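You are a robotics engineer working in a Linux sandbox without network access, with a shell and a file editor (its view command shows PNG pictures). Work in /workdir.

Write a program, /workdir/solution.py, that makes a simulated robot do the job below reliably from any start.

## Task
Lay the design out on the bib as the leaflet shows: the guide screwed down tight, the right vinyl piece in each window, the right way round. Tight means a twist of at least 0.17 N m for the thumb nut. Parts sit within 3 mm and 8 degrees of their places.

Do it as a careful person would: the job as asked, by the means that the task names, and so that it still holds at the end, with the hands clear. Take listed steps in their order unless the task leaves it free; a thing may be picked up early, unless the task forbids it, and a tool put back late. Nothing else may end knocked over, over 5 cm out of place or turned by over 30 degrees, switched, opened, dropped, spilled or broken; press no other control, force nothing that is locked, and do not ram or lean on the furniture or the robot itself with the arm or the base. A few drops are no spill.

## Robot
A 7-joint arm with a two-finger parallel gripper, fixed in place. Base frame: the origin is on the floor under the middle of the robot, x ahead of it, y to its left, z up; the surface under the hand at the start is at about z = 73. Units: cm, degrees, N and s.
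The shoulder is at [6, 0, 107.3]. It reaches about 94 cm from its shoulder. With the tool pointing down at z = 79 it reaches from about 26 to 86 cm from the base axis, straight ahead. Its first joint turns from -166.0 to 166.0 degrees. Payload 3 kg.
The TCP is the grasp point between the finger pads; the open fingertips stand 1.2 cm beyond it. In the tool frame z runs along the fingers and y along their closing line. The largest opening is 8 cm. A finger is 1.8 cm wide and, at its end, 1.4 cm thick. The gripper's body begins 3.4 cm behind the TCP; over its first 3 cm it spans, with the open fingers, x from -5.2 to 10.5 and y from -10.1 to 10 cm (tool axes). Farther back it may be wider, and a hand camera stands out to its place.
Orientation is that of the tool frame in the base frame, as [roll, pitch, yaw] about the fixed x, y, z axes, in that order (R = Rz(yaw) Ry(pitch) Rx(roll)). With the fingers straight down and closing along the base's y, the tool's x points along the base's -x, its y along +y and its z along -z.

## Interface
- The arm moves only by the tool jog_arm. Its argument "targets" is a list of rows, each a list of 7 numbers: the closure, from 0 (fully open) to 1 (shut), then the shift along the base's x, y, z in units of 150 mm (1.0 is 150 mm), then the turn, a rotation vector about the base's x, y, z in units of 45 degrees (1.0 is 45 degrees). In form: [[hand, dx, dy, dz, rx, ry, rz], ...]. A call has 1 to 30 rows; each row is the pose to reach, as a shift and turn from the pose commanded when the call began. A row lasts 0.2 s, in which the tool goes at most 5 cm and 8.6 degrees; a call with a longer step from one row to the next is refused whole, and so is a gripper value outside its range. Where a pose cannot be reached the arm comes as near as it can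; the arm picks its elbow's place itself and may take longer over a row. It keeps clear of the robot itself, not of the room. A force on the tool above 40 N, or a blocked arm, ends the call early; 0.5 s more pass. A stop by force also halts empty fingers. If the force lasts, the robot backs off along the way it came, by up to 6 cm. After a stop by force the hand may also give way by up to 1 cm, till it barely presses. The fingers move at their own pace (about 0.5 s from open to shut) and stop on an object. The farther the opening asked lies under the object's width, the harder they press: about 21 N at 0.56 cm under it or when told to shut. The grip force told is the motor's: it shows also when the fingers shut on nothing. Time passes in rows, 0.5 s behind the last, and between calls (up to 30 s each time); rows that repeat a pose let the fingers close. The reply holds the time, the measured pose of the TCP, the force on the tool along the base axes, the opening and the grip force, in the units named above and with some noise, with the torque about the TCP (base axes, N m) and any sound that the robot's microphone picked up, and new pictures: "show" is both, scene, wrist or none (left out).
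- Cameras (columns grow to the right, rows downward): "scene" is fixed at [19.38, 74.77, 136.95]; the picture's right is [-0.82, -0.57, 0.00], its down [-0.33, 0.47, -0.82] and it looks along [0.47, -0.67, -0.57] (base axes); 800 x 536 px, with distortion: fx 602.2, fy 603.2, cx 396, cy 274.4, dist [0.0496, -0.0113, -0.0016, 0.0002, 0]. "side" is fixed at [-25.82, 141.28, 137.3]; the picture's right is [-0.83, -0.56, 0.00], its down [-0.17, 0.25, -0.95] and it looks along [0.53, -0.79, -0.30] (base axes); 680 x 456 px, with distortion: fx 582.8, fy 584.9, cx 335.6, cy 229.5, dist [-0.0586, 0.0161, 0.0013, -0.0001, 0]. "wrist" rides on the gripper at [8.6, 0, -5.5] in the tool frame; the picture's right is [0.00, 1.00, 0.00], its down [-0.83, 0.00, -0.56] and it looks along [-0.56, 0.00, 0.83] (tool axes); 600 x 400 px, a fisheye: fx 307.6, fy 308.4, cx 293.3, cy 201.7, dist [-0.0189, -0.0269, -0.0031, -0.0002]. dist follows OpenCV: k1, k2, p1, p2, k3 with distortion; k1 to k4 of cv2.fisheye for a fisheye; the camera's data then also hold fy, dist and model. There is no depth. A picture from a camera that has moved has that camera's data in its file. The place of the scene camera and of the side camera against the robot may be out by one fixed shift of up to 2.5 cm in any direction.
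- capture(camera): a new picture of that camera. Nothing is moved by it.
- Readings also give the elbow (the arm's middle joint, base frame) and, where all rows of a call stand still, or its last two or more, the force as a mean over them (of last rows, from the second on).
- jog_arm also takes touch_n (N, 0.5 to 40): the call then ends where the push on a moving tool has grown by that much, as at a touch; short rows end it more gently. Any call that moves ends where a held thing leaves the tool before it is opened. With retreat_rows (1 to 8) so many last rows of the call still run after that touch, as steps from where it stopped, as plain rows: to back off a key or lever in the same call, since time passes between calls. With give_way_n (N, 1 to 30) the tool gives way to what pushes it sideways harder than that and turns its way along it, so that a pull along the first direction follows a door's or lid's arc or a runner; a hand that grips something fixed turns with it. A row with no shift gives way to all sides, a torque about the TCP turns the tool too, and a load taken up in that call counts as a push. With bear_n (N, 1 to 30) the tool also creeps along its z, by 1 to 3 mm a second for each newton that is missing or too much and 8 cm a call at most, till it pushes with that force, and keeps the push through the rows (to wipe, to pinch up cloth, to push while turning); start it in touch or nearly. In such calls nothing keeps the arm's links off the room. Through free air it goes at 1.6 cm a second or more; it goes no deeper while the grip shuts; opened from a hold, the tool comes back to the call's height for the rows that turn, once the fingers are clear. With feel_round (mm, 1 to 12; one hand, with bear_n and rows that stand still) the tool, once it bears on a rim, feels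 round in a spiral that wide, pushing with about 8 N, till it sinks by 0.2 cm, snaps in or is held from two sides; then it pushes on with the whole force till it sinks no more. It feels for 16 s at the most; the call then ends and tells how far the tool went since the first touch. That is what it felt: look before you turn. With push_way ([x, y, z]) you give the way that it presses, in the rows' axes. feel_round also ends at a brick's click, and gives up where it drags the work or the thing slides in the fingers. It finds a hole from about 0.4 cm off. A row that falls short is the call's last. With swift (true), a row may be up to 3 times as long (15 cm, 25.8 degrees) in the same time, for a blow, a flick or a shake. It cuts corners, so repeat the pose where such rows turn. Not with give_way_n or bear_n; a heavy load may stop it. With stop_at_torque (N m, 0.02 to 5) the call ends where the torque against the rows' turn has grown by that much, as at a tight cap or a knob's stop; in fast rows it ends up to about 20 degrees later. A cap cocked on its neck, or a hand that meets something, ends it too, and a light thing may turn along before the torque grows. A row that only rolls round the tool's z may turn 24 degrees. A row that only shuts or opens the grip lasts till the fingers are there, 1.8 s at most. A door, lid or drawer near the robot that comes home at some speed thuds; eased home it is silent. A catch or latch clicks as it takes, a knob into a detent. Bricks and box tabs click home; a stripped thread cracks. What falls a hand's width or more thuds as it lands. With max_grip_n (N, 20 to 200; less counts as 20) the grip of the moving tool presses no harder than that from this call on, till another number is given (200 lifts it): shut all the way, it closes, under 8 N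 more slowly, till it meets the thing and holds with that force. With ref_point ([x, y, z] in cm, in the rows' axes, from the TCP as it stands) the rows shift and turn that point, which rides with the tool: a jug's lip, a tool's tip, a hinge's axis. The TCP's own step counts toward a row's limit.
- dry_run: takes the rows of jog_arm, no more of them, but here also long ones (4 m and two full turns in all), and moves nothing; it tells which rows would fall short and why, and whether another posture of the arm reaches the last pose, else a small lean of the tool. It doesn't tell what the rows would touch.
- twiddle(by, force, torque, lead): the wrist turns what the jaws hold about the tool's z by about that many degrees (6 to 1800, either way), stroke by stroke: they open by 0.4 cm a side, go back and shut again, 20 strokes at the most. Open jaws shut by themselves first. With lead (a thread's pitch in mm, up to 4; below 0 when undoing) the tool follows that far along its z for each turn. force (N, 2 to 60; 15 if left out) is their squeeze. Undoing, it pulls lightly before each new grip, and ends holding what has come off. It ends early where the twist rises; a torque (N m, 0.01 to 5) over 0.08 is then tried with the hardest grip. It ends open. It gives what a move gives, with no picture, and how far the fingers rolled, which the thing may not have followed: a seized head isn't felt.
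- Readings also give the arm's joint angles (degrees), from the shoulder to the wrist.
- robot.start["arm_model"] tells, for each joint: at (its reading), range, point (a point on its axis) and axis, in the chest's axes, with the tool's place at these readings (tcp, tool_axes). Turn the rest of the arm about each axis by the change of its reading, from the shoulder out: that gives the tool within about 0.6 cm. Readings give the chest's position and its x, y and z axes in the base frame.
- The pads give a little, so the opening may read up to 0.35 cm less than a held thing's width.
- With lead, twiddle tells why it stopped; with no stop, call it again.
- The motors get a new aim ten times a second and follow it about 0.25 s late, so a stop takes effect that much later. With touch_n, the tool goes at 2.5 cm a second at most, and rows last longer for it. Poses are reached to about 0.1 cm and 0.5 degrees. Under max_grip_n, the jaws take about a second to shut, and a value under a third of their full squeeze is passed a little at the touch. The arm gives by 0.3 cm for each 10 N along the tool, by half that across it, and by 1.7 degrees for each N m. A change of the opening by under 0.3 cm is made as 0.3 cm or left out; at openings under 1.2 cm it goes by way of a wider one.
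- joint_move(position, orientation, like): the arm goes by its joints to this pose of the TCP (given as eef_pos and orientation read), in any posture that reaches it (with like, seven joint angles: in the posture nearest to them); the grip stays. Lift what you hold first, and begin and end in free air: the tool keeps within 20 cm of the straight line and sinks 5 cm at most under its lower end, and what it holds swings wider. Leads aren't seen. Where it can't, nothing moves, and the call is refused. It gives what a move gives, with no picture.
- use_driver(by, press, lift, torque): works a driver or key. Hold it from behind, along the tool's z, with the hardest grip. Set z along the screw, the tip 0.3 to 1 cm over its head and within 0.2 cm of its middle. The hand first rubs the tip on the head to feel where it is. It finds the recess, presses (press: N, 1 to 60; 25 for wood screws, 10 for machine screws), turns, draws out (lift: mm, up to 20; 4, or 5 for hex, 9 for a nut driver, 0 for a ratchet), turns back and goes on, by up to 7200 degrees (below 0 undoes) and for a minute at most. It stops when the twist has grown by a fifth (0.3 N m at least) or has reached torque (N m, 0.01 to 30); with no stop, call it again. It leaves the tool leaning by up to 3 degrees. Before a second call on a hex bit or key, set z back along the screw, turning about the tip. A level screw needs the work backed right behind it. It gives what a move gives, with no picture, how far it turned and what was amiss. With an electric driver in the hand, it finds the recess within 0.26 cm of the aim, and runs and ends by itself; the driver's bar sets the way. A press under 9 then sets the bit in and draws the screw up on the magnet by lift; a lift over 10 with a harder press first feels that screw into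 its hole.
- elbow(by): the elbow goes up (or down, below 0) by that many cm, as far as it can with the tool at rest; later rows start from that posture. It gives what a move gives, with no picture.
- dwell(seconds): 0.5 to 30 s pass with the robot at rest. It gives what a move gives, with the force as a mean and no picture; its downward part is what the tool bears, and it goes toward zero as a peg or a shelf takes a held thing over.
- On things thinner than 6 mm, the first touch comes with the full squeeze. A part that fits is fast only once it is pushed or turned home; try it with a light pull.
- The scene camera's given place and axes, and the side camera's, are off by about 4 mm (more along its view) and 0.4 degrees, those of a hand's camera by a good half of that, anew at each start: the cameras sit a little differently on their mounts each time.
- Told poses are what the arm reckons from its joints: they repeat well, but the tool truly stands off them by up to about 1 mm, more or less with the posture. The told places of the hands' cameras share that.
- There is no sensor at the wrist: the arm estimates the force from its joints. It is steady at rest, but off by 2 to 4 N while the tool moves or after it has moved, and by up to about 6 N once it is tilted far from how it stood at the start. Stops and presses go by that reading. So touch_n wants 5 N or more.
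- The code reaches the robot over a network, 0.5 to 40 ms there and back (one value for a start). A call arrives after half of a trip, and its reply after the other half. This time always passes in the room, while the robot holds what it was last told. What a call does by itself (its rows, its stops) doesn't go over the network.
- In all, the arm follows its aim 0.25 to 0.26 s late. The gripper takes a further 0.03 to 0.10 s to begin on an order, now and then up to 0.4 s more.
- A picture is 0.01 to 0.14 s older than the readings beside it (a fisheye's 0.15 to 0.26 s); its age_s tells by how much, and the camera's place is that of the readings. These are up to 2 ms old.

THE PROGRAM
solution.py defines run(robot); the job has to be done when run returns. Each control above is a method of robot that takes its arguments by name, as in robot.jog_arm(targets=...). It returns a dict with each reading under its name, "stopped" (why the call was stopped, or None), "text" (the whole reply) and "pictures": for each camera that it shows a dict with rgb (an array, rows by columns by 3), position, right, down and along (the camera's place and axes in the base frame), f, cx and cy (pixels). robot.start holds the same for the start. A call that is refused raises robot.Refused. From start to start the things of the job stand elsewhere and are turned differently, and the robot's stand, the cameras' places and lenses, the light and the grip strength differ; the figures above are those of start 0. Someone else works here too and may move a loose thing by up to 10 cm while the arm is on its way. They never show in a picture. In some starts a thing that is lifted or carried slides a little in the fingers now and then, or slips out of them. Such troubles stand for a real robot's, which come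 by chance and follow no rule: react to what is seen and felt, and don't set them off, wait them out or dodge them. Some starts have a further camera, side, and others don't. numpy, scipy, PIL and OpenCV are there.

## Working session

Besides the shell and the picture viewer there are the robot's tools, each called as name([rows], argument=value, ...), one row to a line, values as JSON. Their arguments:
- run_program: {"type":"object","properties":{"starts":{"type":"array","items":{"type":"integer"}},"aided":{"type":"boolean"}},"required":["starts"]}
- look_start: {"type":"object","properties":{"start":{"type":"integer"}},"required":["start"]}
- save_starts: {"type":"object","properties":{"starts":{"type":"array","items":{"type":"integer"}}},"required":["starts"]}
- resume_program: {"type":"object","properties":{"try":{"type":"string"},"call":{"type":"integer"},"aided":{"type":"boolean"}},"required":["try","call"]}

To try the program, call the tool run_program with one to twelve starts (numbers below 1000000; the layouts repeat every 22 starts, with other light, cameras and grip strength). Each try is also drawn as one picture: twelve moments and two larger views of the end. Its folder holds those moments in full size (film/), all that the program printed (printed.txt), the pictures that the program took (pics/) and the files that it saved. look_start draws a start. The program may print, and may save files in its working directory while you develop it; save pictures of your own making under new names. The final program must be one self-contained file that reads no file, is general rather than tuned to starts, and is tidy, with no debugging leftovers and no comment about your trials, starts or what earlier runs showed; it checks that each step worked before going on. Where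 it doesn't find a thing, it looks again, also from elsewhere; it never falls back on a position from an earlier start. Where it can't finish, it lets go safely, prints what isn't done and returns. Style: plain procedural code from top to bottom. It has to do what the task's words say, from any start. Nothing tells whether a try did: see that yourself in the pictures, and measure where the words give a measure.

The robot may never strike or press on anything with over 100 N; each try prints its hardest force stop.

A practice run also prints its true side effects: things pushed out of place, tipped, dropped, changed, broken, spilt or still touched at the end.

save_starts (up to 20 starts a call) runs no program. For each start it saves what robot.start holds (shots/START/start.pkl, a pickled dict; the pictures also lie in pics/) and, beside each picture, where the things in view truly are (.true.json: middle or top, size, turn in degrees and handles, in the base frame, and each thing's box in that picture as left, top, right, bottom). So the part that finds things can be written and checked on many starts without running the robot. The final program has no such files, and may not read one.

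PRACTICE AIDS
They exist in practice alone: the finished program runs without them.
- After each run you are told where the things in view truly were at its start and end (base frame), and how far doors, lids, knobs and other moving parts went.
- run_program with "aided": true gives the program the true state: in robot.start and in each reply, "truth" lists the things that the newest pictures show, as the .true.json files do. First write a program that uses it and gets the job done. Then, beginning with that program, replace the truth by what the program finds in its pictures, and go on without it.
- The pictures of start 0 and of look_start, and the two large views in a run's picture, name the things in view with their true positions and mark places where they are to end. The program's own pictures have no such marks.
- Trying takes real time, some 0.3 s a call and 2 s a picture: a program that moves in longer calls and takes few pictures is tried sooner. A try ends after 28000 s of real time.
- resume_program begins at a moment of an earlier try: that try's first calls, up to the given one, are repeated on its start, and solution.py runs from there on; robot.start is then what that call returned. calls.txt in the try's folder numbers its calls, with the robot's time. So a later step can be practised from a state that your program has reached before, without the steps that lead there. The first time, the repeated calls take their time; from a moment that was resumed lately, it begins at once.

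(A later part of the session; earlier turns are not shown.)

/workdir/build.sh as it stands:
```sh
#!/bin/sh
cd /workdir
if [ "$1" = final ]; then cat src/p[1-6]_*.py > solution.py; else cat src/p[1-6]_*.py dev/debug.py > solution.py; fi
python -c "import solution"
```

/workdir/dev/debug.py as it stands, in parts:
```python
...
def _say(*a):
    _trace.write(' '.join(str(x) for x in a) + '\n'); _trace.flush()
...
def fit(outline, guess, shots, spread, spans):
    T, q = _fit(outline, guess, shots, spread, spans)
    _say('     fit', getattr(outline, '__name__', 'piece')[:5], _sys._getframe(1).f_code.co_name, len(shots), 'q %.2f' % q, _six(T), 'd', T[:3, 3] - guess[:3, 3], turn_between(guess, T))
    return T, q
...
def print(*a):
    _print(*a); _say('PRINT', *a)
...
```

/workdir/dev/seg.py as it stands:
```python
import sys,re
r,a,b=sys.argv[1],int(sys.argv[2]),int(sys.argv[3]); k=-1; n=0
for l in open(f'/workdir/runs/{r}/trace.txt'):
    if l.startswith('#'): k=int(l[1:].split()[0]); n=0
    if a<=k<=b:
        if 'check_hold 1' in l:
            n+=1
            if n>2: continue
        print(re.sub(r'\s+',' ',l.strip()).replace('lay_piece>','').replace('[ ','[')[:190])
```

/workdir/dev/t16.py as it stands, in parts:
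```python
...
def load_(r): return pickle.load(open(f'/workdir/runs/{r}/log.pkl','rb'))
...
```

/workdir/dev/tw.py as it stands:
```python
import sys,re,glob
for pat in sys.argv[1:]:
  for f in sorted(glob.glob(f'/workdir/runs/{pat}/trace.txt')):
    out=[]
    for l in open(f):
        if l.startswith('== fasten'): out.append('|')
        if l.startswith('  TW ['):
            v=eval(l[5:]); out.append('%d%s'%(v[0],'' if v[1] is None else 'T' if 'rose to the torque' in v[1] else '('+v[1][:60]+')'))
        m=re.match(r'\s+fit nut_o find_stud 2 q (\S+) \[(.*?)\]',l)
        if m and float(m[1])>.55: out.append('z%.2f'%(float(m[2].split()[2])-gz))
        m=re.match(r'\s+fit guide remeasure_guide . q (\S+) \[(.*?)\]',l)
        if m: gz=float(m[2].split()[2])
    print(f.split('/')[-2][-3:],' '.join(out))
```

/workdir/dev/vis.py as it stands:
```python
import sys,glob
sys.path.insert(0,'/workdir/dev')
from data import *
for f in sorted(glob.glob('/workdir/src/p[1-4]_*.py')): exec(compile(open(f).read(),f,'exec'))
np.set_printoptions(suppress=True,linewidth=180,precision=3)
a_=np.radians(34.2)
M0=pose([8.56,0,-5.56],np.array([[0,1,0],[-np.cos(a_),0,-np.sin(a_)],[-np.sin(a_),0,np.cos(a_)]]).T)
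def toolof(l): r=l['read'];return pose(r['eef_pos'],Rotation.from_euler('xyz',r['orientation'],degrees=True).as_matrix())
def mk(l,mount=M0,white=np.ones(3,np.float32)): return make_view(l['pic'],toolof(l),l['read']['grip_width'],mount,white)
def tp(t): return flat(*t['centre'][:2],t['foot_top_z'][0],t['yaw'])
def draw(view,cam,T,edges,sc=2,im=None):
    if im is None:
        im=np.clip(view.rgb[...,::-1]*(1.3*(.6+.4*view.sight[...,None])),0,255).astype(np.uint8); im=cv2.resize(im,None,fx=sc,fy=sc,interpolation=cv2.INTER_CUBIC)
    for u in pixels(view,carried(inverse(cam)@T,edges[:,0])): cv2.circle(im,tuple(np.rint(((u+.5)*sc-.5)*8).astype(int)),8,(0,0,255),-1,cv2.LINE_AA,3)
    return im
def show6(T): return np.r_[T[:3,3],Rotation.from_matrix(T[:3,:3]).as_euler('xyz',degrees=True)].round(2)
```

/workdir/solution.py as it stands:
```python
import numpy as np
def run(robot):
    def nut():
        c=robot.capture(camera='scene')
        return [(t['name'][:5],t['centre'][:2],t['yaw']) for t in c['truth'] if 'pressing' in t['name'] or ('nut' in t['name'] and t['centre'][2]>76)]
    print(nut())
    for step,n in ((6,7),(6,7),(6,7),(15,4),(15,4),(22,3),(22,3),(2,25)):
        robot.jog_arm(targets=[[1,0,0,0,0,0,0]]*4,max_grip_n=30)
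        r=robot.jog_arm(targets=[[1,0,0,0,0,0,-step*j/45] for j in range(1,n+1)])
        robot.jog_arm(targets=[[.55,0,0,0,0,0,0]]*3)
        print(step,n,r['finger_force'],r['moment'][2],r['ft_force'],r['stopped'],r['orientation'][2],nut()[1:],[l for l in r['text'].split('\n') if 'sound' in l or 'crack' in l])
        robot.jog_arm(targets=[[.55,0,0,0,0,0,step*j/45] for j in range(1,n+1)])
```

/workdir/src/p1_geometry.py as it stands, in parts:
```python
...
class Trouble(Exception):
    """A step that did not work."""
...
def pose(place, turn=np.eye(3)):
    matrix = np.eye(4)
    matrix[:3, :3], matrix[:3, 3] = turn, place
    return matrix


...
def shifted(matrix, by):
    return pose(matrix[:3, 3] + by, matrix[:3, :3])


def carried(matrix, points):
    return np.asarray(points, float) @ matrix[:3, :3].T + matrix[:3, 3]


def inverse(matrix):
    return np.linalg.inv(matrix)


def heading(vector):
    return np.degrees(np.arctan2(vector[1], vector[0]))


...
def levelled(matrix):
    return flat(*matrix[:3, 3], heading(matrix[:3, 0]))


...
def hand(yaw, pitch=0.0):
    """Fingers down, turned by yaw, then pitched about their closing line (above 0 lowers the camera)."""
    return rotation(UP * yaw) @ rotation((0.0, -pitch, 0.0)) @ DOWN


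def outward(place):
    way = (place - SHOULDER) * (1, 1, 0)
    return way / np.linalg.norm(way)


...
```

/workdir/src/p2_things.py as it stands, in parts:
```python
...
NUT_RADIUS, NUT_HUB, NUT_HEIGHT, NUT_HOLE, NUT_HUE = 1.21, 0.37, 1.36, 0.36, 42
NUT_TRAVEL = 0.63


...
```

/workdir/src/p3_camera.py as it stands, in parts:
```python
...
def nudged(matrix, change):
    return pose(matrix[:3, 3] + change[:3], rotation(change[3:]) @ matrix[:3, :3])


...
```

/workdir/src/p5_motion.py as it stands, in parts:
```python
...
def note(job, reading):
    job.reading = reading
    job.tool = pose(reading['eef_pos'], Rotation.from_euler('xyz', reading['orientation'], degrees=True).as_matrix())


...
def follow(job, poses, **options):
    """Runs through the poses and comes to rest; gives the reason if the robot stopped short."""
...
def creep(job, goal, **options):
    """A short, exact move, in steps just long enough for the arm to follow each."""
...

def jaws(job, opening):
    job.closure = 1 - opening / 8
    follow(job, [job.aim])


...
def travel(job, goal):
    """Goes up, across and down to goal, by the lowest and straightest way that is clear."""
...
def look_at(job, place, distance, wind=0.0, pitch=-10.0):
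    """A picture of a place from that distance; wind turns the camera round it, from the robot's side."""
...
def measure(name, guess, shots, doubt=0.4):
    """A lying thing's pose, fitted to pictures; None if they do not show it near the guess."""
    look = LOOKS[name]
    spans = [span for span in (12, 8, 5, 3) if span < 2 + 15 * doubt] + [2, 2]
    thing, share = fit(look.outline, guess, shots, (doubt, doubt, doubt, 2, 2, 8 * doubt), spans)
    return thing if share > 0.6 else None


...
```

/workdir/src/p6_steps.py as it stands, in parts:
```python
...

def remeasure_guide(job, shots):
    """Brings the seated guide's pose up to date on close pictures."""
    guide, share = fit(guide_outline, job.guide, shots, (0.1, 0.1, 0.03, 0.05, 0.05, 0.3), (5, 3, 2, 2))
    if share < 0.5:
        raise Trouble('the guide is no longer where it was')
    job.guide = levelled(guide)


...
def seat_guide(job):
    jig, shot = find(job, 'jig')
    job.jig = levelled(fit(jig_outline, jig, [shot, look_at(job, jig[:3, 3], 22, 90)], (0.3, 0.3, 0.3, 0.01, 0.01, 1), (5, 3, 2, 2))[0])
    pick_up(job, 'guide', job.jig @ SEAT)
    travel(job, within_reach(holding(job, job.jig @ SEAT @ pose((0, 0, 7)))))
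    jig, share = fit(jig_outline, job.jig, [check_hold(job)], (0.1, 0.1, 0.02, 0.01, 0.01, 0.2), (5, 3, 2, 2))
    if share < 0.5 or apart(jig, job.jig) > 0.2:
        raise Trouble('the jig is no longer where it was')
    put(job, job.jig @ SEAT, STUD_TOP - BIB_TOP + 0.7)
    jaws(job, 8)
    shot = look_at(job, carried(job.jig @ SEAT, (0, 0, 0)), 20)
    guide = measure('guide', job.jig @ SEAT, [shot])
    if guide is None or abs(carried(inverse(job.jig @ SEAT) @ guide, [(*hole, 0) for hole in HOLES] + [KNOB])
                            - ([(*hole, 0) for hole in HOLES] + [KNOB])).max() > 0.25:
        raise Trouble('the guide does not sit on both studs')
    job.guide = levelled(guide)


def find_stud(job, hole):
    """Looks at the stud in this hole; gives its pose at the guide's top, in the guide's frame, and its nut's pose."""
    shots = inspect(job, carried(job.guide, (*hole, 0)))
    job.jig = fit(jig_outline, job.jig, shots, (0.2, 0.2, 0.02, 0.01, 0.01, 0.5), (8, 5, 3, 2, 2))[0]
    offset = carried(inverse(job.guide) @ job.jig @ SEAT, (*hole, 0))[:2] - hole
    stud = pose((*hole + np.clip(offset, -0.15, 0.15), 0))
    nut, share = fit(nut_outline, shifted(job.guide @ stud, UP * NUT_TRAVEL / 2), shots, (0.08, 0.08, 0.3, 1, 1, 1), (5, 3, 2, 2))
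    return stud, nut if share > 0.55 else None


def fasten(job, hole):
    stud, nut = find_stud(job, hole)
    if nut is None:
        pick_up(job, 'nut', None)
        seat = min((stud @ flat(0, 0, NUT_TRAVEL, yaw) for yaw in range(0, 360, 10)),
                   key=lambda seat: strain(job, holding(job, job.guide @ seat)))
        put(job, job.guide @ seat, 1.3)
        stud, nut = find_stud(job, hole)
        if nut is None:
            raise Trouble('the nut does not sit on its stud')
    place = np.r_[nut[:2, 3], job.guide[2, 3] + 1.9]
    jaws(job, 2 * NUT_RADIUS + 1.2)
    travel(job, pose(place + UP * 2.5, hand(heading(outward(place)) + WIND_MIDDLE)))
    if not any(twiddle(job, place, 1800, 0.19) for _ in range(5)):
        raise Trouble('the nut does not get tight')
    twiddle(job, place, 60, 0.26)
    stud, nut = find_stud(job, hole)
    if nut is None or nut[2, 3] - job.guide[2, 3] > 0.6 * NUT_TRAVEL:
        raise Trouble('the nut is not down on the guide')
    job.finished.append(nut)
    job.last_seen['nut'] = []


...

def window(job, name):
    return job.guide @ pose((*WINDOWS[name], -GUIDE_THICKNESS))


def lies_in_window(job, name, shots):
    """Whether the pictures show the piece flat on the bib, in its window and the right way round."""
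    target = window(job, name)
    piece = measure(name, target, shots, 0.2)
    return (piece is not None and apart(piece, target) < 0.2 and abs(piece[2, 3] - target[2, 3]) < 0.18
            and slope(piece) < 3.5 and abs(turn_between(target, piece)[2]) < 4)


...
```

```bash
cd /workdir; for r in runs/03[5-9]_* runs/040_*; do echo == $r; cut -c1-260 $r/printed.txt | head -30; done; python dev/tw.py '034_*' | head -40
```

```text
== runs/035_start140
[('press', 75.0, -91.0), ('thumb', 76.5, -3.0)]
1800 20 0.05 23.0 2 the twist at the wrist rose to the torque asked for -5.0 [('press', 75.0, -91.0), ('thumb', 76.5, -22.0)]
180 20 0.1 28.0 2 the twist at the wrist rose to the torque asked for -34.9 [('press', 75.0, -90.0), ('thumb', 76.5, -42.0)]
180 20 0.15 11.0 2 the twist at the wrist rose to the torque asked for -32.0 [('press', 75.0, -90.0), ('thumb', 76.5, -46.0)]
180 20 0.17 61.0 4 the twist at the wrist rose to the torque asked for 23.9 [('press', 75.0, -90.0), ('thumb', 76.5, -48.0)]
180 20 0.19 61.0 4 the twist at the wrist rose to the torque asked for 26.5 [('press', 75.0, -90.0), ('thumb', 76.5, -49.0)]
180 20 0.19 180.0 5 None -33.7 [('press', 75.0, -90.0), ('thumb', 76.5, -50.0)]
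60 20 0.26 60.0 1 None 7.0 [('press', 75.0, -90.0), ('thumb', 76.5, -50.0)]
180 20 0.22 180.0 2 None 117.5 [('press', 75.0, -90.0), ('thumb', 76.5, -51.0)]
180 20 0.24 167.0 4 the twist at the wrist rose to the torque asked for -22.0 [('press', 75.0, -90.0), ('thumb', 76.5, -51.0)]
180 20 0.26 180.0 2 None 111.4 [('press', 75.0, -90.0), ('thumb', 76.5, -52.0)]
180 20 0.3 180.0 3 None -21.6 [('press', 75.0, -90.0), ('thumb', 76.5, -52.0)]
180 20 0.35 180.0 2 None 112.7 [('press', 75.0, -90.0), ('thumb', 76.5, -52.0)]
== runs/036_start139
[('press', 75.0, -162.0), ('thumb', 76.5, 116.0)]
1800 20 0.05 18.0 2 the twist at the wrist rose to the torque asked for -8.3 [('press', 75.0, -162.0), ('thumb', 76.5, 96.0)]
180 20 0.1 12.0 2 the twist at the wrist rose to the torque asked for -24.4 [('press', 75.0, -162.0), ('thumb', 76.5, 87.0)]
180 20 0.15 2.0 2 the twist at the wrist rose to the torque asked for -38.2 [('press', 75.0, -162.0), ('thumb', 76.5, 82.0)]
180 20 0.17 1.0 2 the twist at the wrist rose to the torque asked for -42.7 [('press', 75.0, -162.0), ('thumb', 76.5, 79.0)]
180 20 0.19 2.0 2 the twist at the wrist rose to the torque asked for -40.9 [('press', 75.0, -162.0), ('thumb', 76.5, 79.0)]
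180 20 0.19 89.0 4 the twist at the wrist rose to the torque asked for 40.0 [('press', 75.0, -162.0), ('thumb', 76.5, 77.0)]
60 20 0.26 60.0 1 None 18.6 [('press', 75.0, -162.0), ('thumb', 76.5, 77.0)]
180 20 0.22 180.0 4 None -36.2 [('press', 75.0, -162.0), ('thumb', 76.5, 75.0)]
180 20 0.24 61.0 4 the twist at the wrist rose to the torque asked for 17.4 [('press', 75.0, -162.0), ('thumb', 76.5, 74.0)]
180 20 0.26 38.0 2 the twist at the wrist rose to the torque asked for -36.3 [('press', 75.0, -162.0), ('thumb', 76.5, 74.0)]
180 20 0.3 180.0 3 None 110.4 [('press', 75.0, -162.0), ('thumb', 76.5, 73.0)]
180 20 0.35 180.0 3 None -23.4 [('press', 75.0, -162.0), ('thumb', 76.5, 73.0)]
== runs/037_start140
[('press', -91.0), ('thumb', -3.0)]
20 23.2 Mz first 0.19, 1-4 0.177, 5-12 0.177, open 0.196 sd 0.005 -152.2 [('press', -91.0), ('thumb', -20.0)]
10 22.8 Mz first 0.05, 1-4 -0.010, 5-12 0.001, open 0.021 sd 0.005 -142.3 [('press', -91.0), ('thumb', -31.0)]
5 22.9 Mz first 0.02, 1-4 -0.048, 5-12 -0.022, open -0.032 sd 0.004 -137.2 [('press', -91.0), ('thumb', -33.0)]
5 22.9 Mz first -0.06, 1-4 -0.105, 5-12 -0.083, open -0.075 sd 0.006 -137.2 [('press', -91.0), ('thumb', -33.0)]
5 23.3 Mz first 0.10, 1-4 -0.007, 5-12 0.084, open 0.029 sd 0.006 -137.3 [('press', -91.0), ('thumb', -33.0)]
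5 23.1 Mz first -0.08, 1-4 -0.125, 5-12 -0.104, open -0.056 sd 0.005 -137.2 [('press', -91.0), ('thumb', -34.0)]
5 23.0 Mz first 0.03, 1-4 0.005, 5-12 0.008, open 0.083 sd 0.005 -137.2 [('press', -91.0), ('thumb', -34.0)]
10 23.5 Mz first 0.21, 1-4 0.130, 5-12 0.184, open 0.151 sd 0.003 -142.2 [('press', -91.0), ('thumb', -38.0)]
10 23.1 Mz first 0.12, 1-4 0.125, 5-12 0.086, open 0.116 sd 0.005 -142.1 [('press', -91.0), ('thumb', -38.0)]
20 23.1 Mz first 0.00, 1-4 -0.028, 5-12 -0.006, open -0.041 sd 0.005 -152.2 [('press', -91.0), ('thumb', -46.0)]
30 22.9 Mz first 0.17, 1-4 0.020, 5-12 0.062, open 0.033 sd 0.005 -162.3 [('press', -91.0), ('thumb', -50.0)]
40 23.3 Mz first 0.02, 1-4 -0.042, 5-12 -0.008, open -0.041 sd 0.006 -172.3 [('press', -91.0), ('thumb', -51.0)]
== runs/038_start139
[('press', -162.0), ('thumb', 116.0)]
20 41.9 Mz first -0.09, 1-4 -0.085, 5-12 -0.110, open -0.099 sd 0.005 -157.0 [('press', -162.0), ('thumb', 97.0)]
10 41.8 Mz first -0.07, 1-4 -0.037, 5-12 -0.079, open -0.107 sd 0.008 -147.1 [('press', -162.0), ('thumb', 86.0)]
5 41.9 Mz first -0.07, 1-4 -0.092, 5-12 -0.100, open 0.079 sd 0.010 -142.0 [('press', -162.0), ('thumb', 82.0)]
5 41.8 Mz first 0.27, 1-4 0.098, 5-12 0.054, open 0.065 sd 0.010 -141.7 [('press', -162.0), ('thumb', 81.0)]
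5 42.0 Mz first 0.21, 1-4 0.062, 5-12 0.020, open 0.021 sd 0.009 -141.7 [('press', -162.0), ('thumb', 81.0)]
5 42.5 Mz first 0.12, 1-4 -0.045, 5-12 -0.034, open -0.045 sd 0.008 -142.0 [('press', -162.0), ('thumb', 81.0)]
5 41.6 Mz first 0.05, 1-4 -0.045, 5-12 -0.073, open -0.058 sd 0.007 -141.8 [('press', -162.0), ('thumb', 81.0)]
10 42.6 Mz first 0.15, 1-4 -0.045, 5-12 -0.117, open -0.126 sd 0.008 -146.6 [('press', -162.0), ('thumb', 78.0)]
10 42.5 Mz first 0.33, 1-4 0.105, 5-12 0.071, open 0.058 sd 0.007 -146.8 [('press', -162.0), ('thumb', 77.0)]
20 42.2 Mz first 0.19, 1-4 0.035, 5-12 -0.005, open -0.097 sd 0.007 -156.5 [('press', -162.0), ('thumb', 70.0)]
30 42.4 Mz first 0.24, 1-4 0.050, 5-12 0.144, open -0.029 sd 0.009 -166.9 [('press', -162.0), ('thumb', 66.0)]
40 42.0 Mz first 0.18, 1-4 0.070, 5-12 -0.079, open -0.037 sd 0.008 -176.7 [('press', -162.0), ('thumb', 65.0)]
== runs/039_start140
[('press', [66.8, 11.2], -91.0), ('thumb', [62.4, 21.4], -48.0)]
6 7 23.1 -0.05 [-0.2, -0.2, 0.3] None -151.6 [('thumb', [62.4, 21.4], -50.0)] []
6 7 23.1 -0.01 [1.0, 0.1, 0.5] None -151.5 [('thumb', [62.4, 21.4], -50.0)] []
6 7 22.7 -0.22 [-1.9, 0.3, 1.0] None -151.7 [('thumb', [62.4, 21.4], -51.0)] []
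15 4 23.1 0.14 [0.0, -1.2, -0.1] None -169.5 [('thumb', [62.5, 21.4], -51.0)] []
15 4 22.6 0.14 [0.0, -0.6, 0.2] None -169.5 [('thumb', [62.5, 21.4], -51.0)] []
22 3 23.1 -0.06 [0.3, 0.4, 1.3] None -175.9 [('thumb', [62.5, 21.4], -51.0)] []
22 3 22.7 -0.12 [1.0, -0.1, 0.0] None -175.4 [('thumb', [62.5, 21.4], -51.0)] []
2 25 22.8 0.1 [-0.2, -0.2, 0.7] None -159.3 [('thumb', [62.5, 21.4], -52.0)] []
== runs/040_start139
[('press', [60.5, 7.0], -162.0), ('thumb', [68.7, 14.5], 79.0)]
6 7 24.1 0.29 [-1.2, 1.3, 1.5] None -156.5 [('thumb', [68.7, 14.5], 74.0)] []
6 7 23.4 0.34 [-1.4, 2.6, 0.3] None -156.3 [('thumb', [68.7, 14.5], 73.0)] []
6 7 23.8 0.34 [-1.1, 1.4, 0.1] None -156.3 [('thumb', [68.7, 14.5], 73.0)] []
15 4 22.5 0.09 [-0.8, 2.0, 2.8] None -174.9 [('thumb', [68.7, 14.5], 72.0)] []
15 4 22.2 -0.1 [-1.3, 1.6, 2.0] None -174.8 [('thumb', [68.7, 14.5], 72.0)] []
22 3 23.2 0.0 [0.5, 3.1, -0.3] None 178.9 [('thumb', [68.8, 14.5], 72.0)] []
22 3 24.5 -0.02 [-0.3, 0.6, 0.6] None 179.0 [('thumb', [68.8, 14.5], 72.0)] []
2 25 27.8 0.21 [2.3, 2.8, 3.4] None -164.4 [('thumb', [68.8, 14.5], 71.0)] []
122 | z0.61 1070 1050 42T 48T z0.00 | z0.61 1090 1060 12T 60 z0.02
134 | z0.60 1070 1050 92T 60 z-0.02 | z0.57 1060 1050 64T 60 z-0.05
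139 | z0.63 1080 1050 32T 60 z-0.02 | z0.64 1090 1060 22T 60 z0.07
140 | z0.63 1080 1050 42T 60 z-0.01 | z0.62 1080 1060 22T 60 z0.01
143 | z0.64 1070 1060 42T 60 z0.06 | z0.61 1080 1060 48T 60 z-0.02
146 | z0.63 1090 1060 71T 60 z0.00 | z0.58 1080 1050 32T 60 z0.01
148 | z0.60 1080 1050 112T 60 z0.02 | z0.56 1080 1060 109T 60 z-0.02
149 | z0.61 1060 1050 121T 60 z-0.01 | z0.62 1090 1050 31T 60 z0.00
150 | z0.61 1080 1050 32T 60 z0.02 | z0.60 1090 1060 21T 60 z0.02
151 | z0.60 1080 1060 37T 60 z0.01 | z0.61 1080 1060 22T 60 z0.04
152 | z0.61 1080 1050 32T 60 z0.05 | z0.62 1070 1060 101T 60 z0.01
153 | z0.65 1090 1050 22T 60 z0.04 | z0.64 1060 1050 42T 60 z0.04
```

```bash
cd /workdir; cp -r src src_bak_040; python - <<'E'
import re
p='src/p6_steps.py'; s=open(p).read()
old=s[s.index("    jaws(job, 2 * NUT_RADIUS + 1.2)\n    travel"):s.index("def window(job, name):")]
new='''    jaws(job, NUT_OPENING)
    travel(job, pose(place + UP * 2.5, hand(heading(outward(place)) + WIND_MIDDLE)))
    if not any(twiddle(job, place) for _ in range(5)):
        raise Trouble('the nut does not get tight')
    pull_up(job, place)
    stud, nut = find_stud(job, hole)
    if nut is None or nut[2, 3] - job.guide[2, 3] > 0.6 * NUT_TRAVEL:
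        raise Trouble('the nut is not down on the guide')
    job.finished.append(nut)
    job.last_seen['nut'] = []


def straddle(job, place):
    """Lowers the open fingers round the nut."""
    if creep(job, pose(place, hand(heading(-job.aim[:3, 0]))), touch_n=8):
        raise Trouble('the fingers met something beside the nut')


def twiddle(job, place):
    """Screws the nut on, comes up and unwinds the wrist; tells whether the twist rose to the tight mark."""
    straddle(job, place)
    note(job, job.robot.twiddle(by=1800, force=20, torque=0.19, lead=1.0))
    tight = 'rose to the torque' in (job.reading['stopped'] or '')
    job.aim = job.tool
    creep(job, shifted(job.aim, UP * 2))
    wound = job.reading['joint angles'][6] + WIND_MIDDLE
    follow(job, [nudged(job.aim, np.r_[0, 0, 0, UP * wound * k / 22]) for k in range(1, 23)])
    return tight


def pull_up(job, place):
    """The twist is read coarsely, so the nut gets three more strokes, as tight as a firm grip will turn it."""
    straddle(job, place)
    start = job.aim
    for _ in range(3):
        jaws(job, 0, max_grip_n=35)
        follow(job, [nudged(start, np.r_[0, 0, 0, -UP * angle]) for angle in range(6, 43, 6)])
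        jaws(job, NUT_OPENING, max_grip_n=200)
        creep(job, start)
    creep(job, shifted(start, UP * 2))


'''
s=s.replace(old,new); open(p,'w').write(s)
p='src/p5_motion.py'; s=open(p).read()
s=s.replace('''def jaws(job, opening):
    job.closure = 1 - opening / 8
    follow(job, [job.aim])''','''def jaws(job, opening, **options):
    job.closure = 1 - opening / 8
    follow(job, [job.aim], **options)''')
open(p,'w').write(s)
p='src/p2_things.py'; s=open(p).read()
s=s.replace("NUT_TRAVEL = 0.63\n","NUT_TRAVEL, NUT_OPENING = 0.63, 3.6\n")
open(p,'w').write(s)
p='dev/debug.py'; s=open(p).read()
s=s.replace("def lies_in_window(job, name, shots):","""_pull = pull_up
def _nuts(job):
    t = job.robot.capture(camera='scene').get('truth') or []
    return [(x['name'][:5], x['centre'][:2], x['yaw']) for x in t if 'pressing' in x['name'] or ('nut' in x['name'] and x['centre'][2] > 76)]
def pull_up(job, *a):
    _say('  PULL before', _nuts(job)); _pull(job, *a); _say('  PULL after ', _nuts(job))
_jaws = jaws
def jaws(job, opening, **o):
    _jaws(job, opening, **o)
    if o: _say('  JAWS', opening, o, job.reading['finger_force'], job.reading['grip_width'], job.reading.get('mean force'))
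def lies_in_window(job, name, shots):""",1)
open(p,'w').write(s)
E
./build.sh; python dev/seg.py 034_start148 22 32 | cut -c1-220
```

```text
#22 call 84 seat_guide>pick_up>check_hold [74.03 47.74 76.8 -180. 14.9 -164.4 ] w 1.8 q3 -15.6
fit guide check_hold 1 q 0.89 [-1.67 6.56 1.86 -175.85 13.7 15.08] d [-0.03 -0.01 -0.06] [-0.13 -0.3 -0.11]
fit guide check_hold 1 q 0.90 [-1.66 6.54 1.84 -175.72 13.59 15.17] d [-0.02 -0.03 -0.08] [0.02 -0.38 -0.04]
#23 call 87 seat_guide>check_hold [74.87 12.84 84.13 179.6 14.2 -83.6 ] w 1.8 q3 9.2
fit guide check_hold 1 q 0.90 [-1.67 6.55 1.85 -175.79 13.5 15.11] d [0. -0.01 -0.01] [0.1 -0.18 0.01]
fit guide check_hold 1 q 0.88 [-1.68 6.56 1.86 -175.67 13.33 15.43] d [-0.02 -0. 0. ] [0.26 -0.32 0.31]
fit jig_o seat_guide 1 q 0.78 [66.92 14.3 73.12 0. 0. -97.84] d [0.05 -0.07 0.01] [0. -0. 0.01]
#24 call 90 seat_guide>put>check_hold [74.86 12.82 81.1 179.6 14.2 -83.6 ] w 1.8 q3 9.3
fit guide check_hold 1 q 0.90 [-1.66 6.55 1.84 -175.81 13.47 15.1 ] d [0. -0.01 -0.02] [0.1 -0.22 0.01]
fit guide check_hold 1 q 0.89 [-1.66 6.54 1.84 -175.75 13.44 15.15] d [0.01 -0.02 -0.02] [0.16 -0.23 0.05]
creep [-0.04 -0.03 -0.01] [0.14 -0.17 -0.32] [0.48, 0.38, 0.79]
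#25 call 92 seat_guide>put>check_hold [74.88 12.89 79.62 179.6 14.2 -83.6 ] w 1.8 q3 9.4
fit guide check_hold 1 q 0.89 [-1.67 6.55 1.84 -175.83 13.42 15.09] d [0. -0.01 -0.02] [0.09 -0.27 0. ]
fit guide check_hold 1 q 0.90 [-1.66 6.54 1.83 -175.78 13.39 15.14] d [0.01 -0.02 -0.02] [0.15 -0.28 0.04]
creep [-0.02 -0.04 0.01] [-0.14 0.09 0.16] [-1.22, 0.04, 0.02]
creep DOWN [-0.03 0.03 -0.01] [-0.14 0.09 0.16] [0.98, -0.2, -0.87]
#26 call 100 seat_guide>look_at [69.84 14.55 88.03 -180. -9.8 -167.1 ] w 7.99 q3 -11.4
fit guide measure 1 q 0.99 [67.88 14.15 75.81 0.06 0.03 -98.02] d [-0.27 -0.05 -0.05] [0.02 -0.06 -0.17]
PRINT Mishap: the guide does not sit on both studs.
#27 call 104 seat_guide>find>look_at [66.63 13.61 89.21 -180. -4.7 -106.6 ] w 7.99 q3 -4.7
fit jig_o measure 1 q 0.78 [66.68 14.38 73.12 -0.2 0.17 -98.08] d [-0.17 -0.58 0.12] [0.2 0.17 1.92]
#28 call 107 seat_guide>look_at [66.51 15.55 87.28 -179.9 -10.2 -76.7 ] w 7.99 q3 -2.0
fit jig_o seat_guide 2 q 0.75 [66.7 14.38 73.1 -0.19 0.17 -98.08] d [0.02 -0. -0.02] [0. -0. -0.]
#29 call 111 seat_guide>pick_up>find>look_at [68.13 14.14 90.02 179.9 -4.9 -107.1 ] w 7.99 q3 -3.6
fit guide measure 1 q 0.98 [67.88 14.19 75.85 0.07 0.02 -98.08] d [0.02 -0. -0.04] [0.01 -0.07 -2.08]
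PLAN guide (180, 0, 0)
#30 call 115 seat_guide>pick_up [74.61 13.2 83.07 -179.9 0.1 -98.2 ] w 3.43 q3 -1.3
fit guide measure 1 q 0.97 [67.88 14.14 75.85 -0.05 0.01 -98.1 ] d [0. -0.06 0. ] [0.01 0.12 -0.02]
fit guide pick_up 2 q 0.98 [67.88 14.16 75.84 -0.06 0.09 -98.1 ] d [0. -0.03 -0. ] [0.09 0.12 -0.02]
#31 call 118 seat_guide>pick_up [74.56 13.19 79.6 -179.9 0.1 -98.1 ] w 3.43 q3 -1.1
fit guide measure 1 q 0.97 [67.85 14.12 75.85 0.02 0.05 -98.03] d [-0.03 -0.04 0.01] [-0.05 -0.08 0.07]
fit guide pick_up 2 q 0.97 [67.86 14.13 75.85 -0. 0.04 -98.07] d [-0.02 -0.03 0.01] [-0.06 -0.05 0.03]
!! call 120 seat_guide>pick_up>creep>creep stopped in row 18: the force on the tool changed by as much [0. -0. 0.67] None w 3.43 [-9.4 26.1]
creep DOWN STOP [0. -0. 0.67] [0.08 -0.11 -0.03] None
#32 call 123 seat_guide>pick_up>check_hold [74.6 13.17 78.54 -179.8 0.1 -98.1 ] w 1.8 q3 -0.8
fit guide check_hold 1 q 0.95 [-0. 6.81 1.19 -179.91 -0.02 -0. ] d [-0.01 0.01 0.02] [0.19 -0.12 0.13]
fit guide check_hold 1 q 0.95 [-0. 6.81 1.19 -179.91 -0.03 0.01] d [-0.01 0.01 0.02] [0.19 -0.13 0.14]
```

```bash
cd /workdir; cat dev/t16.py | head -30; python - <<'E'
import sys; sys.path.insert(0,'dev')
from t16 import *
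L=load_('034_start148')
for i in range(15,40):
    l=L[i]
    print(i,l['tag'][-30:],[(t['name'][:8],t['centre'],t['yaw']) for t in (l['truth'] or []) if 'pressing' in t['name'] or 'guide' in t['name']])
E
python dev/seg.py 034_start148 17 22 | cut -c1-200; sed -n 88,100p runs/034_start148/calls.txt | cut -c1-200
```

```text
from vis import *
import pickle
def load_(r): return pickle.load(open(f'/workdir/runs/{r}/log.pkl','rb'))
def shot(l):
    v=mk(l,l['mount'],l['white']); return v,v.tool@l['mount']
if __name__=='__main__':
  ims=[]
  for r,k,G in (('020_start1',50,flat(72.16,9.91,75.8,-86.64)),('020_start1',91,flat(72.16,9.91,75.8,-86.64)),('020_start2',64,flat(69.8,9.9,75.8,80.8)),('020_start2',129,flat(69.8,9.9,75.8,80.8))):
    l=load_(r)[k]; v,c=shot(l); name=l['held']
    G,q=fit(guide_outline,G,[(v,c)],(.2,.2,.03,.05,.05,.5),(8,5,3,2,2))
    T,q2=fit(LOOKS[name].outline,l['in_hand'],[(v,l['mount'])],(.15,.04,.15,1,3,1),(8,5,3,2,2)); T=v.tool@T
    im=draw(v,c,T,LOOKS[name].outline((inverse(T)@c)[:3,3]),sc=5); im=draw(v,c,G,GUIDE_EDGES,sc=5,im=im)
    u=(pixels(v,carried(inverse(c)@T,(0,0,.4)))*5).astype(int)
    ims.append(im[u[1]-330:u[1]+330,u[0]-420:u[0]+420]); print(show6(G),q,q2)
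  cv2.imwrite('a.png',np.vstack([np.hstack(ims[:2]),np.hstack(ims[2:])]))
15 calibrate>look_at [('pressing', [66.9, 14.4, 75.0], -98.0), ('placemen', [74.4, 54.5, 75.0], -180.0), ('guide tr', [71.8, 49.9, 73.6], -89.0)]
16 calibrate>look_at [('pressing', [66.9, 14.4, 75.0], -98.0), ('placemen', [74.4, 54.5, 75.0], -180.0), ('guide tr', [71.8, 49.9, 73.6], -89.0)]
17 seat_guide>find>look_at [('pressing', [66.9, 14.4, 75.0], -98.0), ('placemen', [74.4, 54.5, 75.0], -180.0), ('guide tr', [71.8, 49.9, 73.6], -89.0)]
18 seat_guide>look_at [('pressing', [66.9, 14.4, 75.0], -98.0), ('placemen', [74.4, 54.5, 75.0], -180.0), ('guide tr', [71.8, 49.9, 73.6], -89.0)]
19 eat_guide>pick_up>find>look_at [('pressing', [66.9, 14.4, 75.0], -98.0), ('placemen', [74.4, 54.5, 75.0], -180.0), ('guide tr', [71.8, 49.9, 73.6], -89.0)]
20 seat_guide>pick_up [('pressing', [66.9, 14.4, 75.0], -98.0), ('placemen', [74.4, 54.5, 75.0], -180.0), ('guide tr', [71.8, 49.9, 73.6], -89.0)]
21 seat_guide>pick_up [('pressing', [66.9, 14.4, 75.0], -98.0), ('placemen', [74.4, 54.5, 75.0], -180.0), ('guide tr', [71.8, 49.9, 73.6], -89.0)]
22 seat_guide>pick_up>check_hold [('pressing', [66.9, 14.4, 75.0], -98.0), ('placemen', [74.3, 54.5, 76.5], -180.0), ('guide tr', [71.8, 49.9, 73.6], -89.0)]
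23 seat_guide>check_hold [('pressing', [66.9, 14.4, 75.0], -98.0), ('placemen', [68.2, 14.2, 83.9], -99.0), ('guide tr', [71.8, 49.9, 73.6], -89.0)]
24 seat_guide>put>check_hold [('pressing', [66.9, 14.4, 75.0], -98.0), ('placemen', [68.2, 14.2, 80.9], -99.0), ('guide tr', [71.8, 49.9, 73.6], -89.0)]
25 seat_guide>put>check_hold [('pressing', [66.9, 14.4, 75.0], -98.0), ('placemen', [68.2, 14.2, 79.4], -99.0), ('guide tr', [71.8, 49.9, 73.6], -89.0)]
26 seat_guide>look_at [('pressing', [66.7, 14.3, 75.0], -98.0), ('placemen', [68.0, 14.1, 76.9], -98.0), ('guide tr', [71.8, 49.9, 73.6], -89.0)]
27 seat_guide>find>look_at [('pressing', [66.7, 14.3, 75.0], -98.0), ('placemen', [68.0, 14.1, 76.9], -98.0), ('guide tr', [71.8, 49.9, 73.6], -89.0)]
28 seat_guide>look_at [('pressing', [66.7, 14.3, 75.0], -98.0), ('placemen', [68.0, 14.1, 76.9], -98.0), ('guide tr', [71.8, 49.9, 73.6], -89.0)]
29 eat_guide>pick_up>find>look_at [('pressing', [66.7, 14.3, 75.0], -98.0), ('placemen', [68.0, 14.1, 76.9], -98.0), ('guide tr', [71.8, 49.9, 73.6], -89.0)]
30 seat_guide>pick_up [('pressing', [66.7, 14.3, 75.0], -98.0), ('placemen', [68.0, 14.1, 76.9], -98.0), ('guide tr', [71.8, 49.9, 73.6], -89.0)]
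31 seat_guide>pick_up [('pressing', [66.7, 14.3, 75.0], -98.0), ('placemen', [68.0, 14.1, 76.9], -98.0), ('guide tr', [71.8, 49.9, 73.6], -89.0)]
32 seat_guide>pick_up>check_hold [('pressing', [66.6, 14.3, 75.0], -98.0), ('placemen', [68.0, 14.1, 78.4], -98.0), ('guide tr', [71.8, 49.9, 73.6], -89.0)]
33 seat_guide>check_hold [('pressing', [66.6, 14.3, 75.0], -98.0), ('placemen', [68.1, 14.2, 83.9], -98.0), ('guide tr', [71.8, 49.9, 73.6], -89.0)]
34 seat_guide>put>check_hold [('pressing', [66.6, 14.3, 75.0], -98.0), ('placemen', [68.1, 14.2, 80.9], -98.0), ('guide tr', [71.8, 49.9, 73.6], -89.0)]
35 seat_guide>put>check_hold [('pressing', [66.6, 14.3, 75.0], -98.0), ('placemen', [68.1, 14.2, 79.3], -98.0), ('guide tr', [71.8, 49.9, 73.6], -89.0)]
36 seat_guide>look_at [('pressing', [66.6, 14.3, 75.0], -98.0), ('placemen', [68.1, 14.2, 76.9], -98.0), ('guide tr', [71.8, 49.9, 73.6], -89.0)]
37 sten>find_stud>inspect>look_at [('pressing', [66.6, 14.3, 75.0], -98.0), ('placemen', [68.1, 14.2, 76.9], -98.0), ('guide tr', [71.8, 49.9, 73.6], -89.0)]
38 sten>find_stud>inspect>look_at [('pressing', [66.6, 14.3, 75.0], -98.0), ('placemen', [68.1, 14.2, 76.9], -98.0), ('guide tr', [71.8, 49.9, 73.6], -89.0)]
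39 fasten>pick_up>find>look_at [('pressing', [66.6, 14.3, 75.0], -98.0), ('placemen', [68.1, 14.2, 76.9], -98.0), ('guide tr', [71.8, 49.9, 73.6], -89.0)]
#17 call 65 seat_guide>find>look_at [67.44 14.68 89.05 -179.5 -9.8 -166.4 ] w 7.99 q3 -20.9
fit jig_o measure 1 q 1.00 [66.85 14.36 73.11 -0.25 -0.16 -97.8 ] d [0.03 0.08 0.11] [-0.13 0.27 -1.8 ]
#18 call 68 seat_guide>look_at [66.59 15.56 87.25 -179.6 -9.9 -77. ] w 7.99 q3 -10.1
fit jig_o seat_guide 2 q 0.99 [66.87 14.37 73.11 -0.25 -0.15 -97.85] d [0.02 0.01 -0. ] [0. -0. -0.06]
#19 call 72 seat_guide>pick_up>find>look_at [65.41 47.79 88.1 -179.7 -10.1 -141.1 ] w 7.99 q3 -9.8
fit guide measure 1 q 1.00 [74.34 54.64 74. 0.29 -0.14 -179.43] d [-0.07 -0.31 0.3 ] [-0.29 0.14 0.57]
PLAN guide (195, 15, 0)
#20 call 76 seat_guide>pick_up [74.11 47.77 81.45 -179.7 15.3 -164.4 ] w 3.43 q3 -16.8
fit guide measure 1 q 1.00 [74.31 54.62 73.99 0.11 -0.02 -179.4 ] d [-0.03 -0.02 -0.01] [0.18 -0.12 0.03]
fit guide pick_up 2 q 0.99 [74.33 54.63 73.98 0.09 -0.02 -179.42] d [-0.01 -0.01 -0.02] [0.2 -0.12 0.01]
#21 call 79 seat_guide>pick_up [74.03 47.76 77.94 -179.7 15.3 -164.4 ] w 3.43 q3 -16.3
fit guide measure 1 q 0.96 [74.28 54.62 73.98 0.15 -0. -179.4 ] d [-0.05 -0.01 0.01] [-0.06 -0.01 0.03]
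fit guide pick_up 2 q 0.98 [74.3 54.62 73.98 0.1 0.03 -179.42] d [-0.03 -0.01 0. ] [-0.01 -0.05 0. ]
!! call 81 seat_guide>pick_up>creep>creep stopped in row 19: the force on the tool changed by as much [0.09 0.04 0.67] None w 3.43 [-0.3 67.4]
creep DOWN STOP [0.09 0.04 0.67] [0.07 0.12 -0.05] None
#22 call 84 seat_guide>pick_up>check_hold [74.03 47.74 76.8 -180. 14.9 -164.4 ] w 1.8 q3 -15.6
fit guide check_hold 1 q 0.89 [-1.67 6.56 1.86 -175.85 13.7 15.08] d [-0.03 -0.01 -0.06] [-0.13 -0.3 -0.11]
fit guide check_hold 1 q 0.90 [-1.66 6.54 1.84 -175.72 13.59 15.17] d [-0.02 -0.03 -0.08] [0.02 -0.38 -0.04]
88 162.3 s jog_arm
89 164.0 s jog_arm
90 164.0 s capture
91 167.4 s jog_arm
92 167.4 s capture
93 168.9 s jog_arm
94 173.4 s jog_arm
95 174.9 s jog_arm
96 179.6 s jog_arm
97 181.5 s jog_arm
98 183.2 s jog_arm
99 187.1 s jog_arm
100 187.1 s capture
```

```bash
cd /workdir; cat > dev/jigmove.py <<'E'
import sys; sys.path.insert(0,'/workdir/dev')
from t16 import *
for r in sorted(glob.glob('/workdir/runs/'+sys.argv[1])):
    r=r.split('/')[-1]; L=load_(r); prev=None; out=[]; first=None
    for i,l in enumerate(L):
        t=[t for t in (l['truth'] or []) if 'pressing' in t['name']]
        if not t: continue
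        c=np.r_[t[0]['centre'][:2],t[0]['yaw']]
        if first is None: first=c
        if prev is not None and abs(c-prev).max()>0.01: out.append('%d:%s %s'%(i,l['tag'].split('>')[0][:6]+'>'+l['tag'].split('>')[1][:6] if '>' in l['tag'] else l['tag'],np.round(c-prev,1)))
        prev=c
    print(r[-3:],np.round(prev-first,1),' | '.join(out))
E
python dev/jigmove.py '03[34]_*'
```

```text
110 [-0.1  0.   0. ] 37:fasten>find_s [-0.1  0.   0. ]
111 [-0.1  0.   0. ] 35:fasten>find_s [-0.1  0.   0. ]
114 [-0.1  0.   0. ] 37:fasten>find_s [-0.1  0.   0. ]
115 [-0.1 -0.1  0. ] 52:fasten>find_s [ 0.  -0.1  0. ] | 54:fasten>find_s [-0.1  0.   0. ]
116 [-0.1  0.   0. ] 37:fasten>find_s [-0.1  0.   0. ]
117 [-0.1  0.   0. ] 37:fasten>find_s [-0.1  0.   0. ]
118 [-0.2  0.   0. ] 35:fasten>find_s [-0.1  0.   1. ] | 48:fasten>find_s [-0.1  0.   0. ] | 50:fasten>find_s [ 0.  0. -1.]
122 [-0.1  0.1  0. ] 77:fasten>find_s [-0.1  0.1  0. ]
123 [-0.1  0.1  0. ] 37:fasten>find_s [-0.1  0.   0. ] | 47:fasten>find_s [0.1 0.  0. ] | 49:fasten>find_s [-0.1  0.1  0. ]
128 [0.  0.1 0. ] 37:fasten>find_s [0.  0.1 0. ] | 47:fasten>find_s [ 0.  -0.1  0. ] | 49:fasten>find_s [0.  0.1 0. ]
122 [0. 0. 0.] 
134 [-0.1  0.   0. ] 54:fasten>find_s [-0.1  0.   0. ]
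139 [-0.1  0.   0. ] 47:fasten>find_s [-0.1  0.   0. ]
140 [-0.1  0.   0. ] 42:fasten>find_s [-0.1  0.   0. ] | 53:fasten>find_s [0. 0. 1.] | 55:fasten>find_s [ 0.  0. -1.]
143 [-0.2  0.1  0. ] 37:fasten>find_s [-0.1  0.   1. ] | 49:fasten>find_s [-0.1  0.1 -1. ]
146 [-0.1  0.1  0. ] 42:fasten>find_s [-0.1  0.   0. ] | 80:lay_piece [0.  0.1 0. ]
148 [-0.3  0.   0. ] 26:seat_g>look_a [-0.2 -0.1  0. ] | 32:seat_g>pick_u [-0.1  0.   0. ] | 45:fasten>find_s [0.1 0.1 0. ] | 47:fasten>find_s [-0.1  0.   0. ]
149 [-0.1  0.   0. ] 49:fasten>find_s [-0.1  0.   0. ]
150 [ 0.  -0.1  0. ] 35:fasten>find_s [ 0.  -0.1  0. ]
151 [0. 0. 0.] 
152 [-0.1  0.1  0. ] 35:fasten>find_s [0.  0.1 0. ] | 49:fasten>find_s [-0.1  0.   0. ]
153 [-0.1  0.   0. ] 40:fasten>find_s [0.  0.1 0. ] | 42:fasten>find_s [ 0.  -0.1  0. ] | 54:fasten>find_s [-0.1  0.   0. ]
```

```bash
cd /workdir; python - <<'E'
p='src/p6_steps.py'; s=open(p).read()
old=s[s.index("    shot = look_at(job, carried(job.jig @ SEAT, (0, 0, 0)), 20)"):s.index("def find_stud(")]
new='''    shot = look_at(job, (job.jig @ SEAT)[:3, 3], 20)
    remeasure_jig(job, [shot])
    guide, marks = measure('guide', job.jig @ SEAT, [shot]), [KNOB, *((*hole, 0) for hole in HOLES)]
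    if guide is None or abs(carried(inverse(job.jig @ SEAT) @ guide, marks) - marks).max() > 0.25:
        raise Trouble('the guide does not sit on both studs')
    job.guide = levelled(guide)


'''
s=s.replace(old,new)
s=s.replace("""    job.jig = fit(jig_outline, job.jig, shots, (0.2, 0.2, 0.02, 0.01, 0.01, 0.5), (8, 5, 3, 2, 2))[0]
""","""    remeasure_jig(job, shots)
""")
s=s.replace('''def remeasure_guide(job, shots):''','''def remeasure_jig(job, shots):
    """Follows the jig, which may creep a little on the desk as it is worked on."""
    job.jig = fit(jig_outline, job.jig, shots, (0.2, 0.2, 0.02, 0.01, 0.01, 0.5), (8, 5, 3, 2, 2))[0]


def remeasure_guide(job, shots):''')
open(p,'w').write(s)
E
./build.sh
```

```text
(no output)
```

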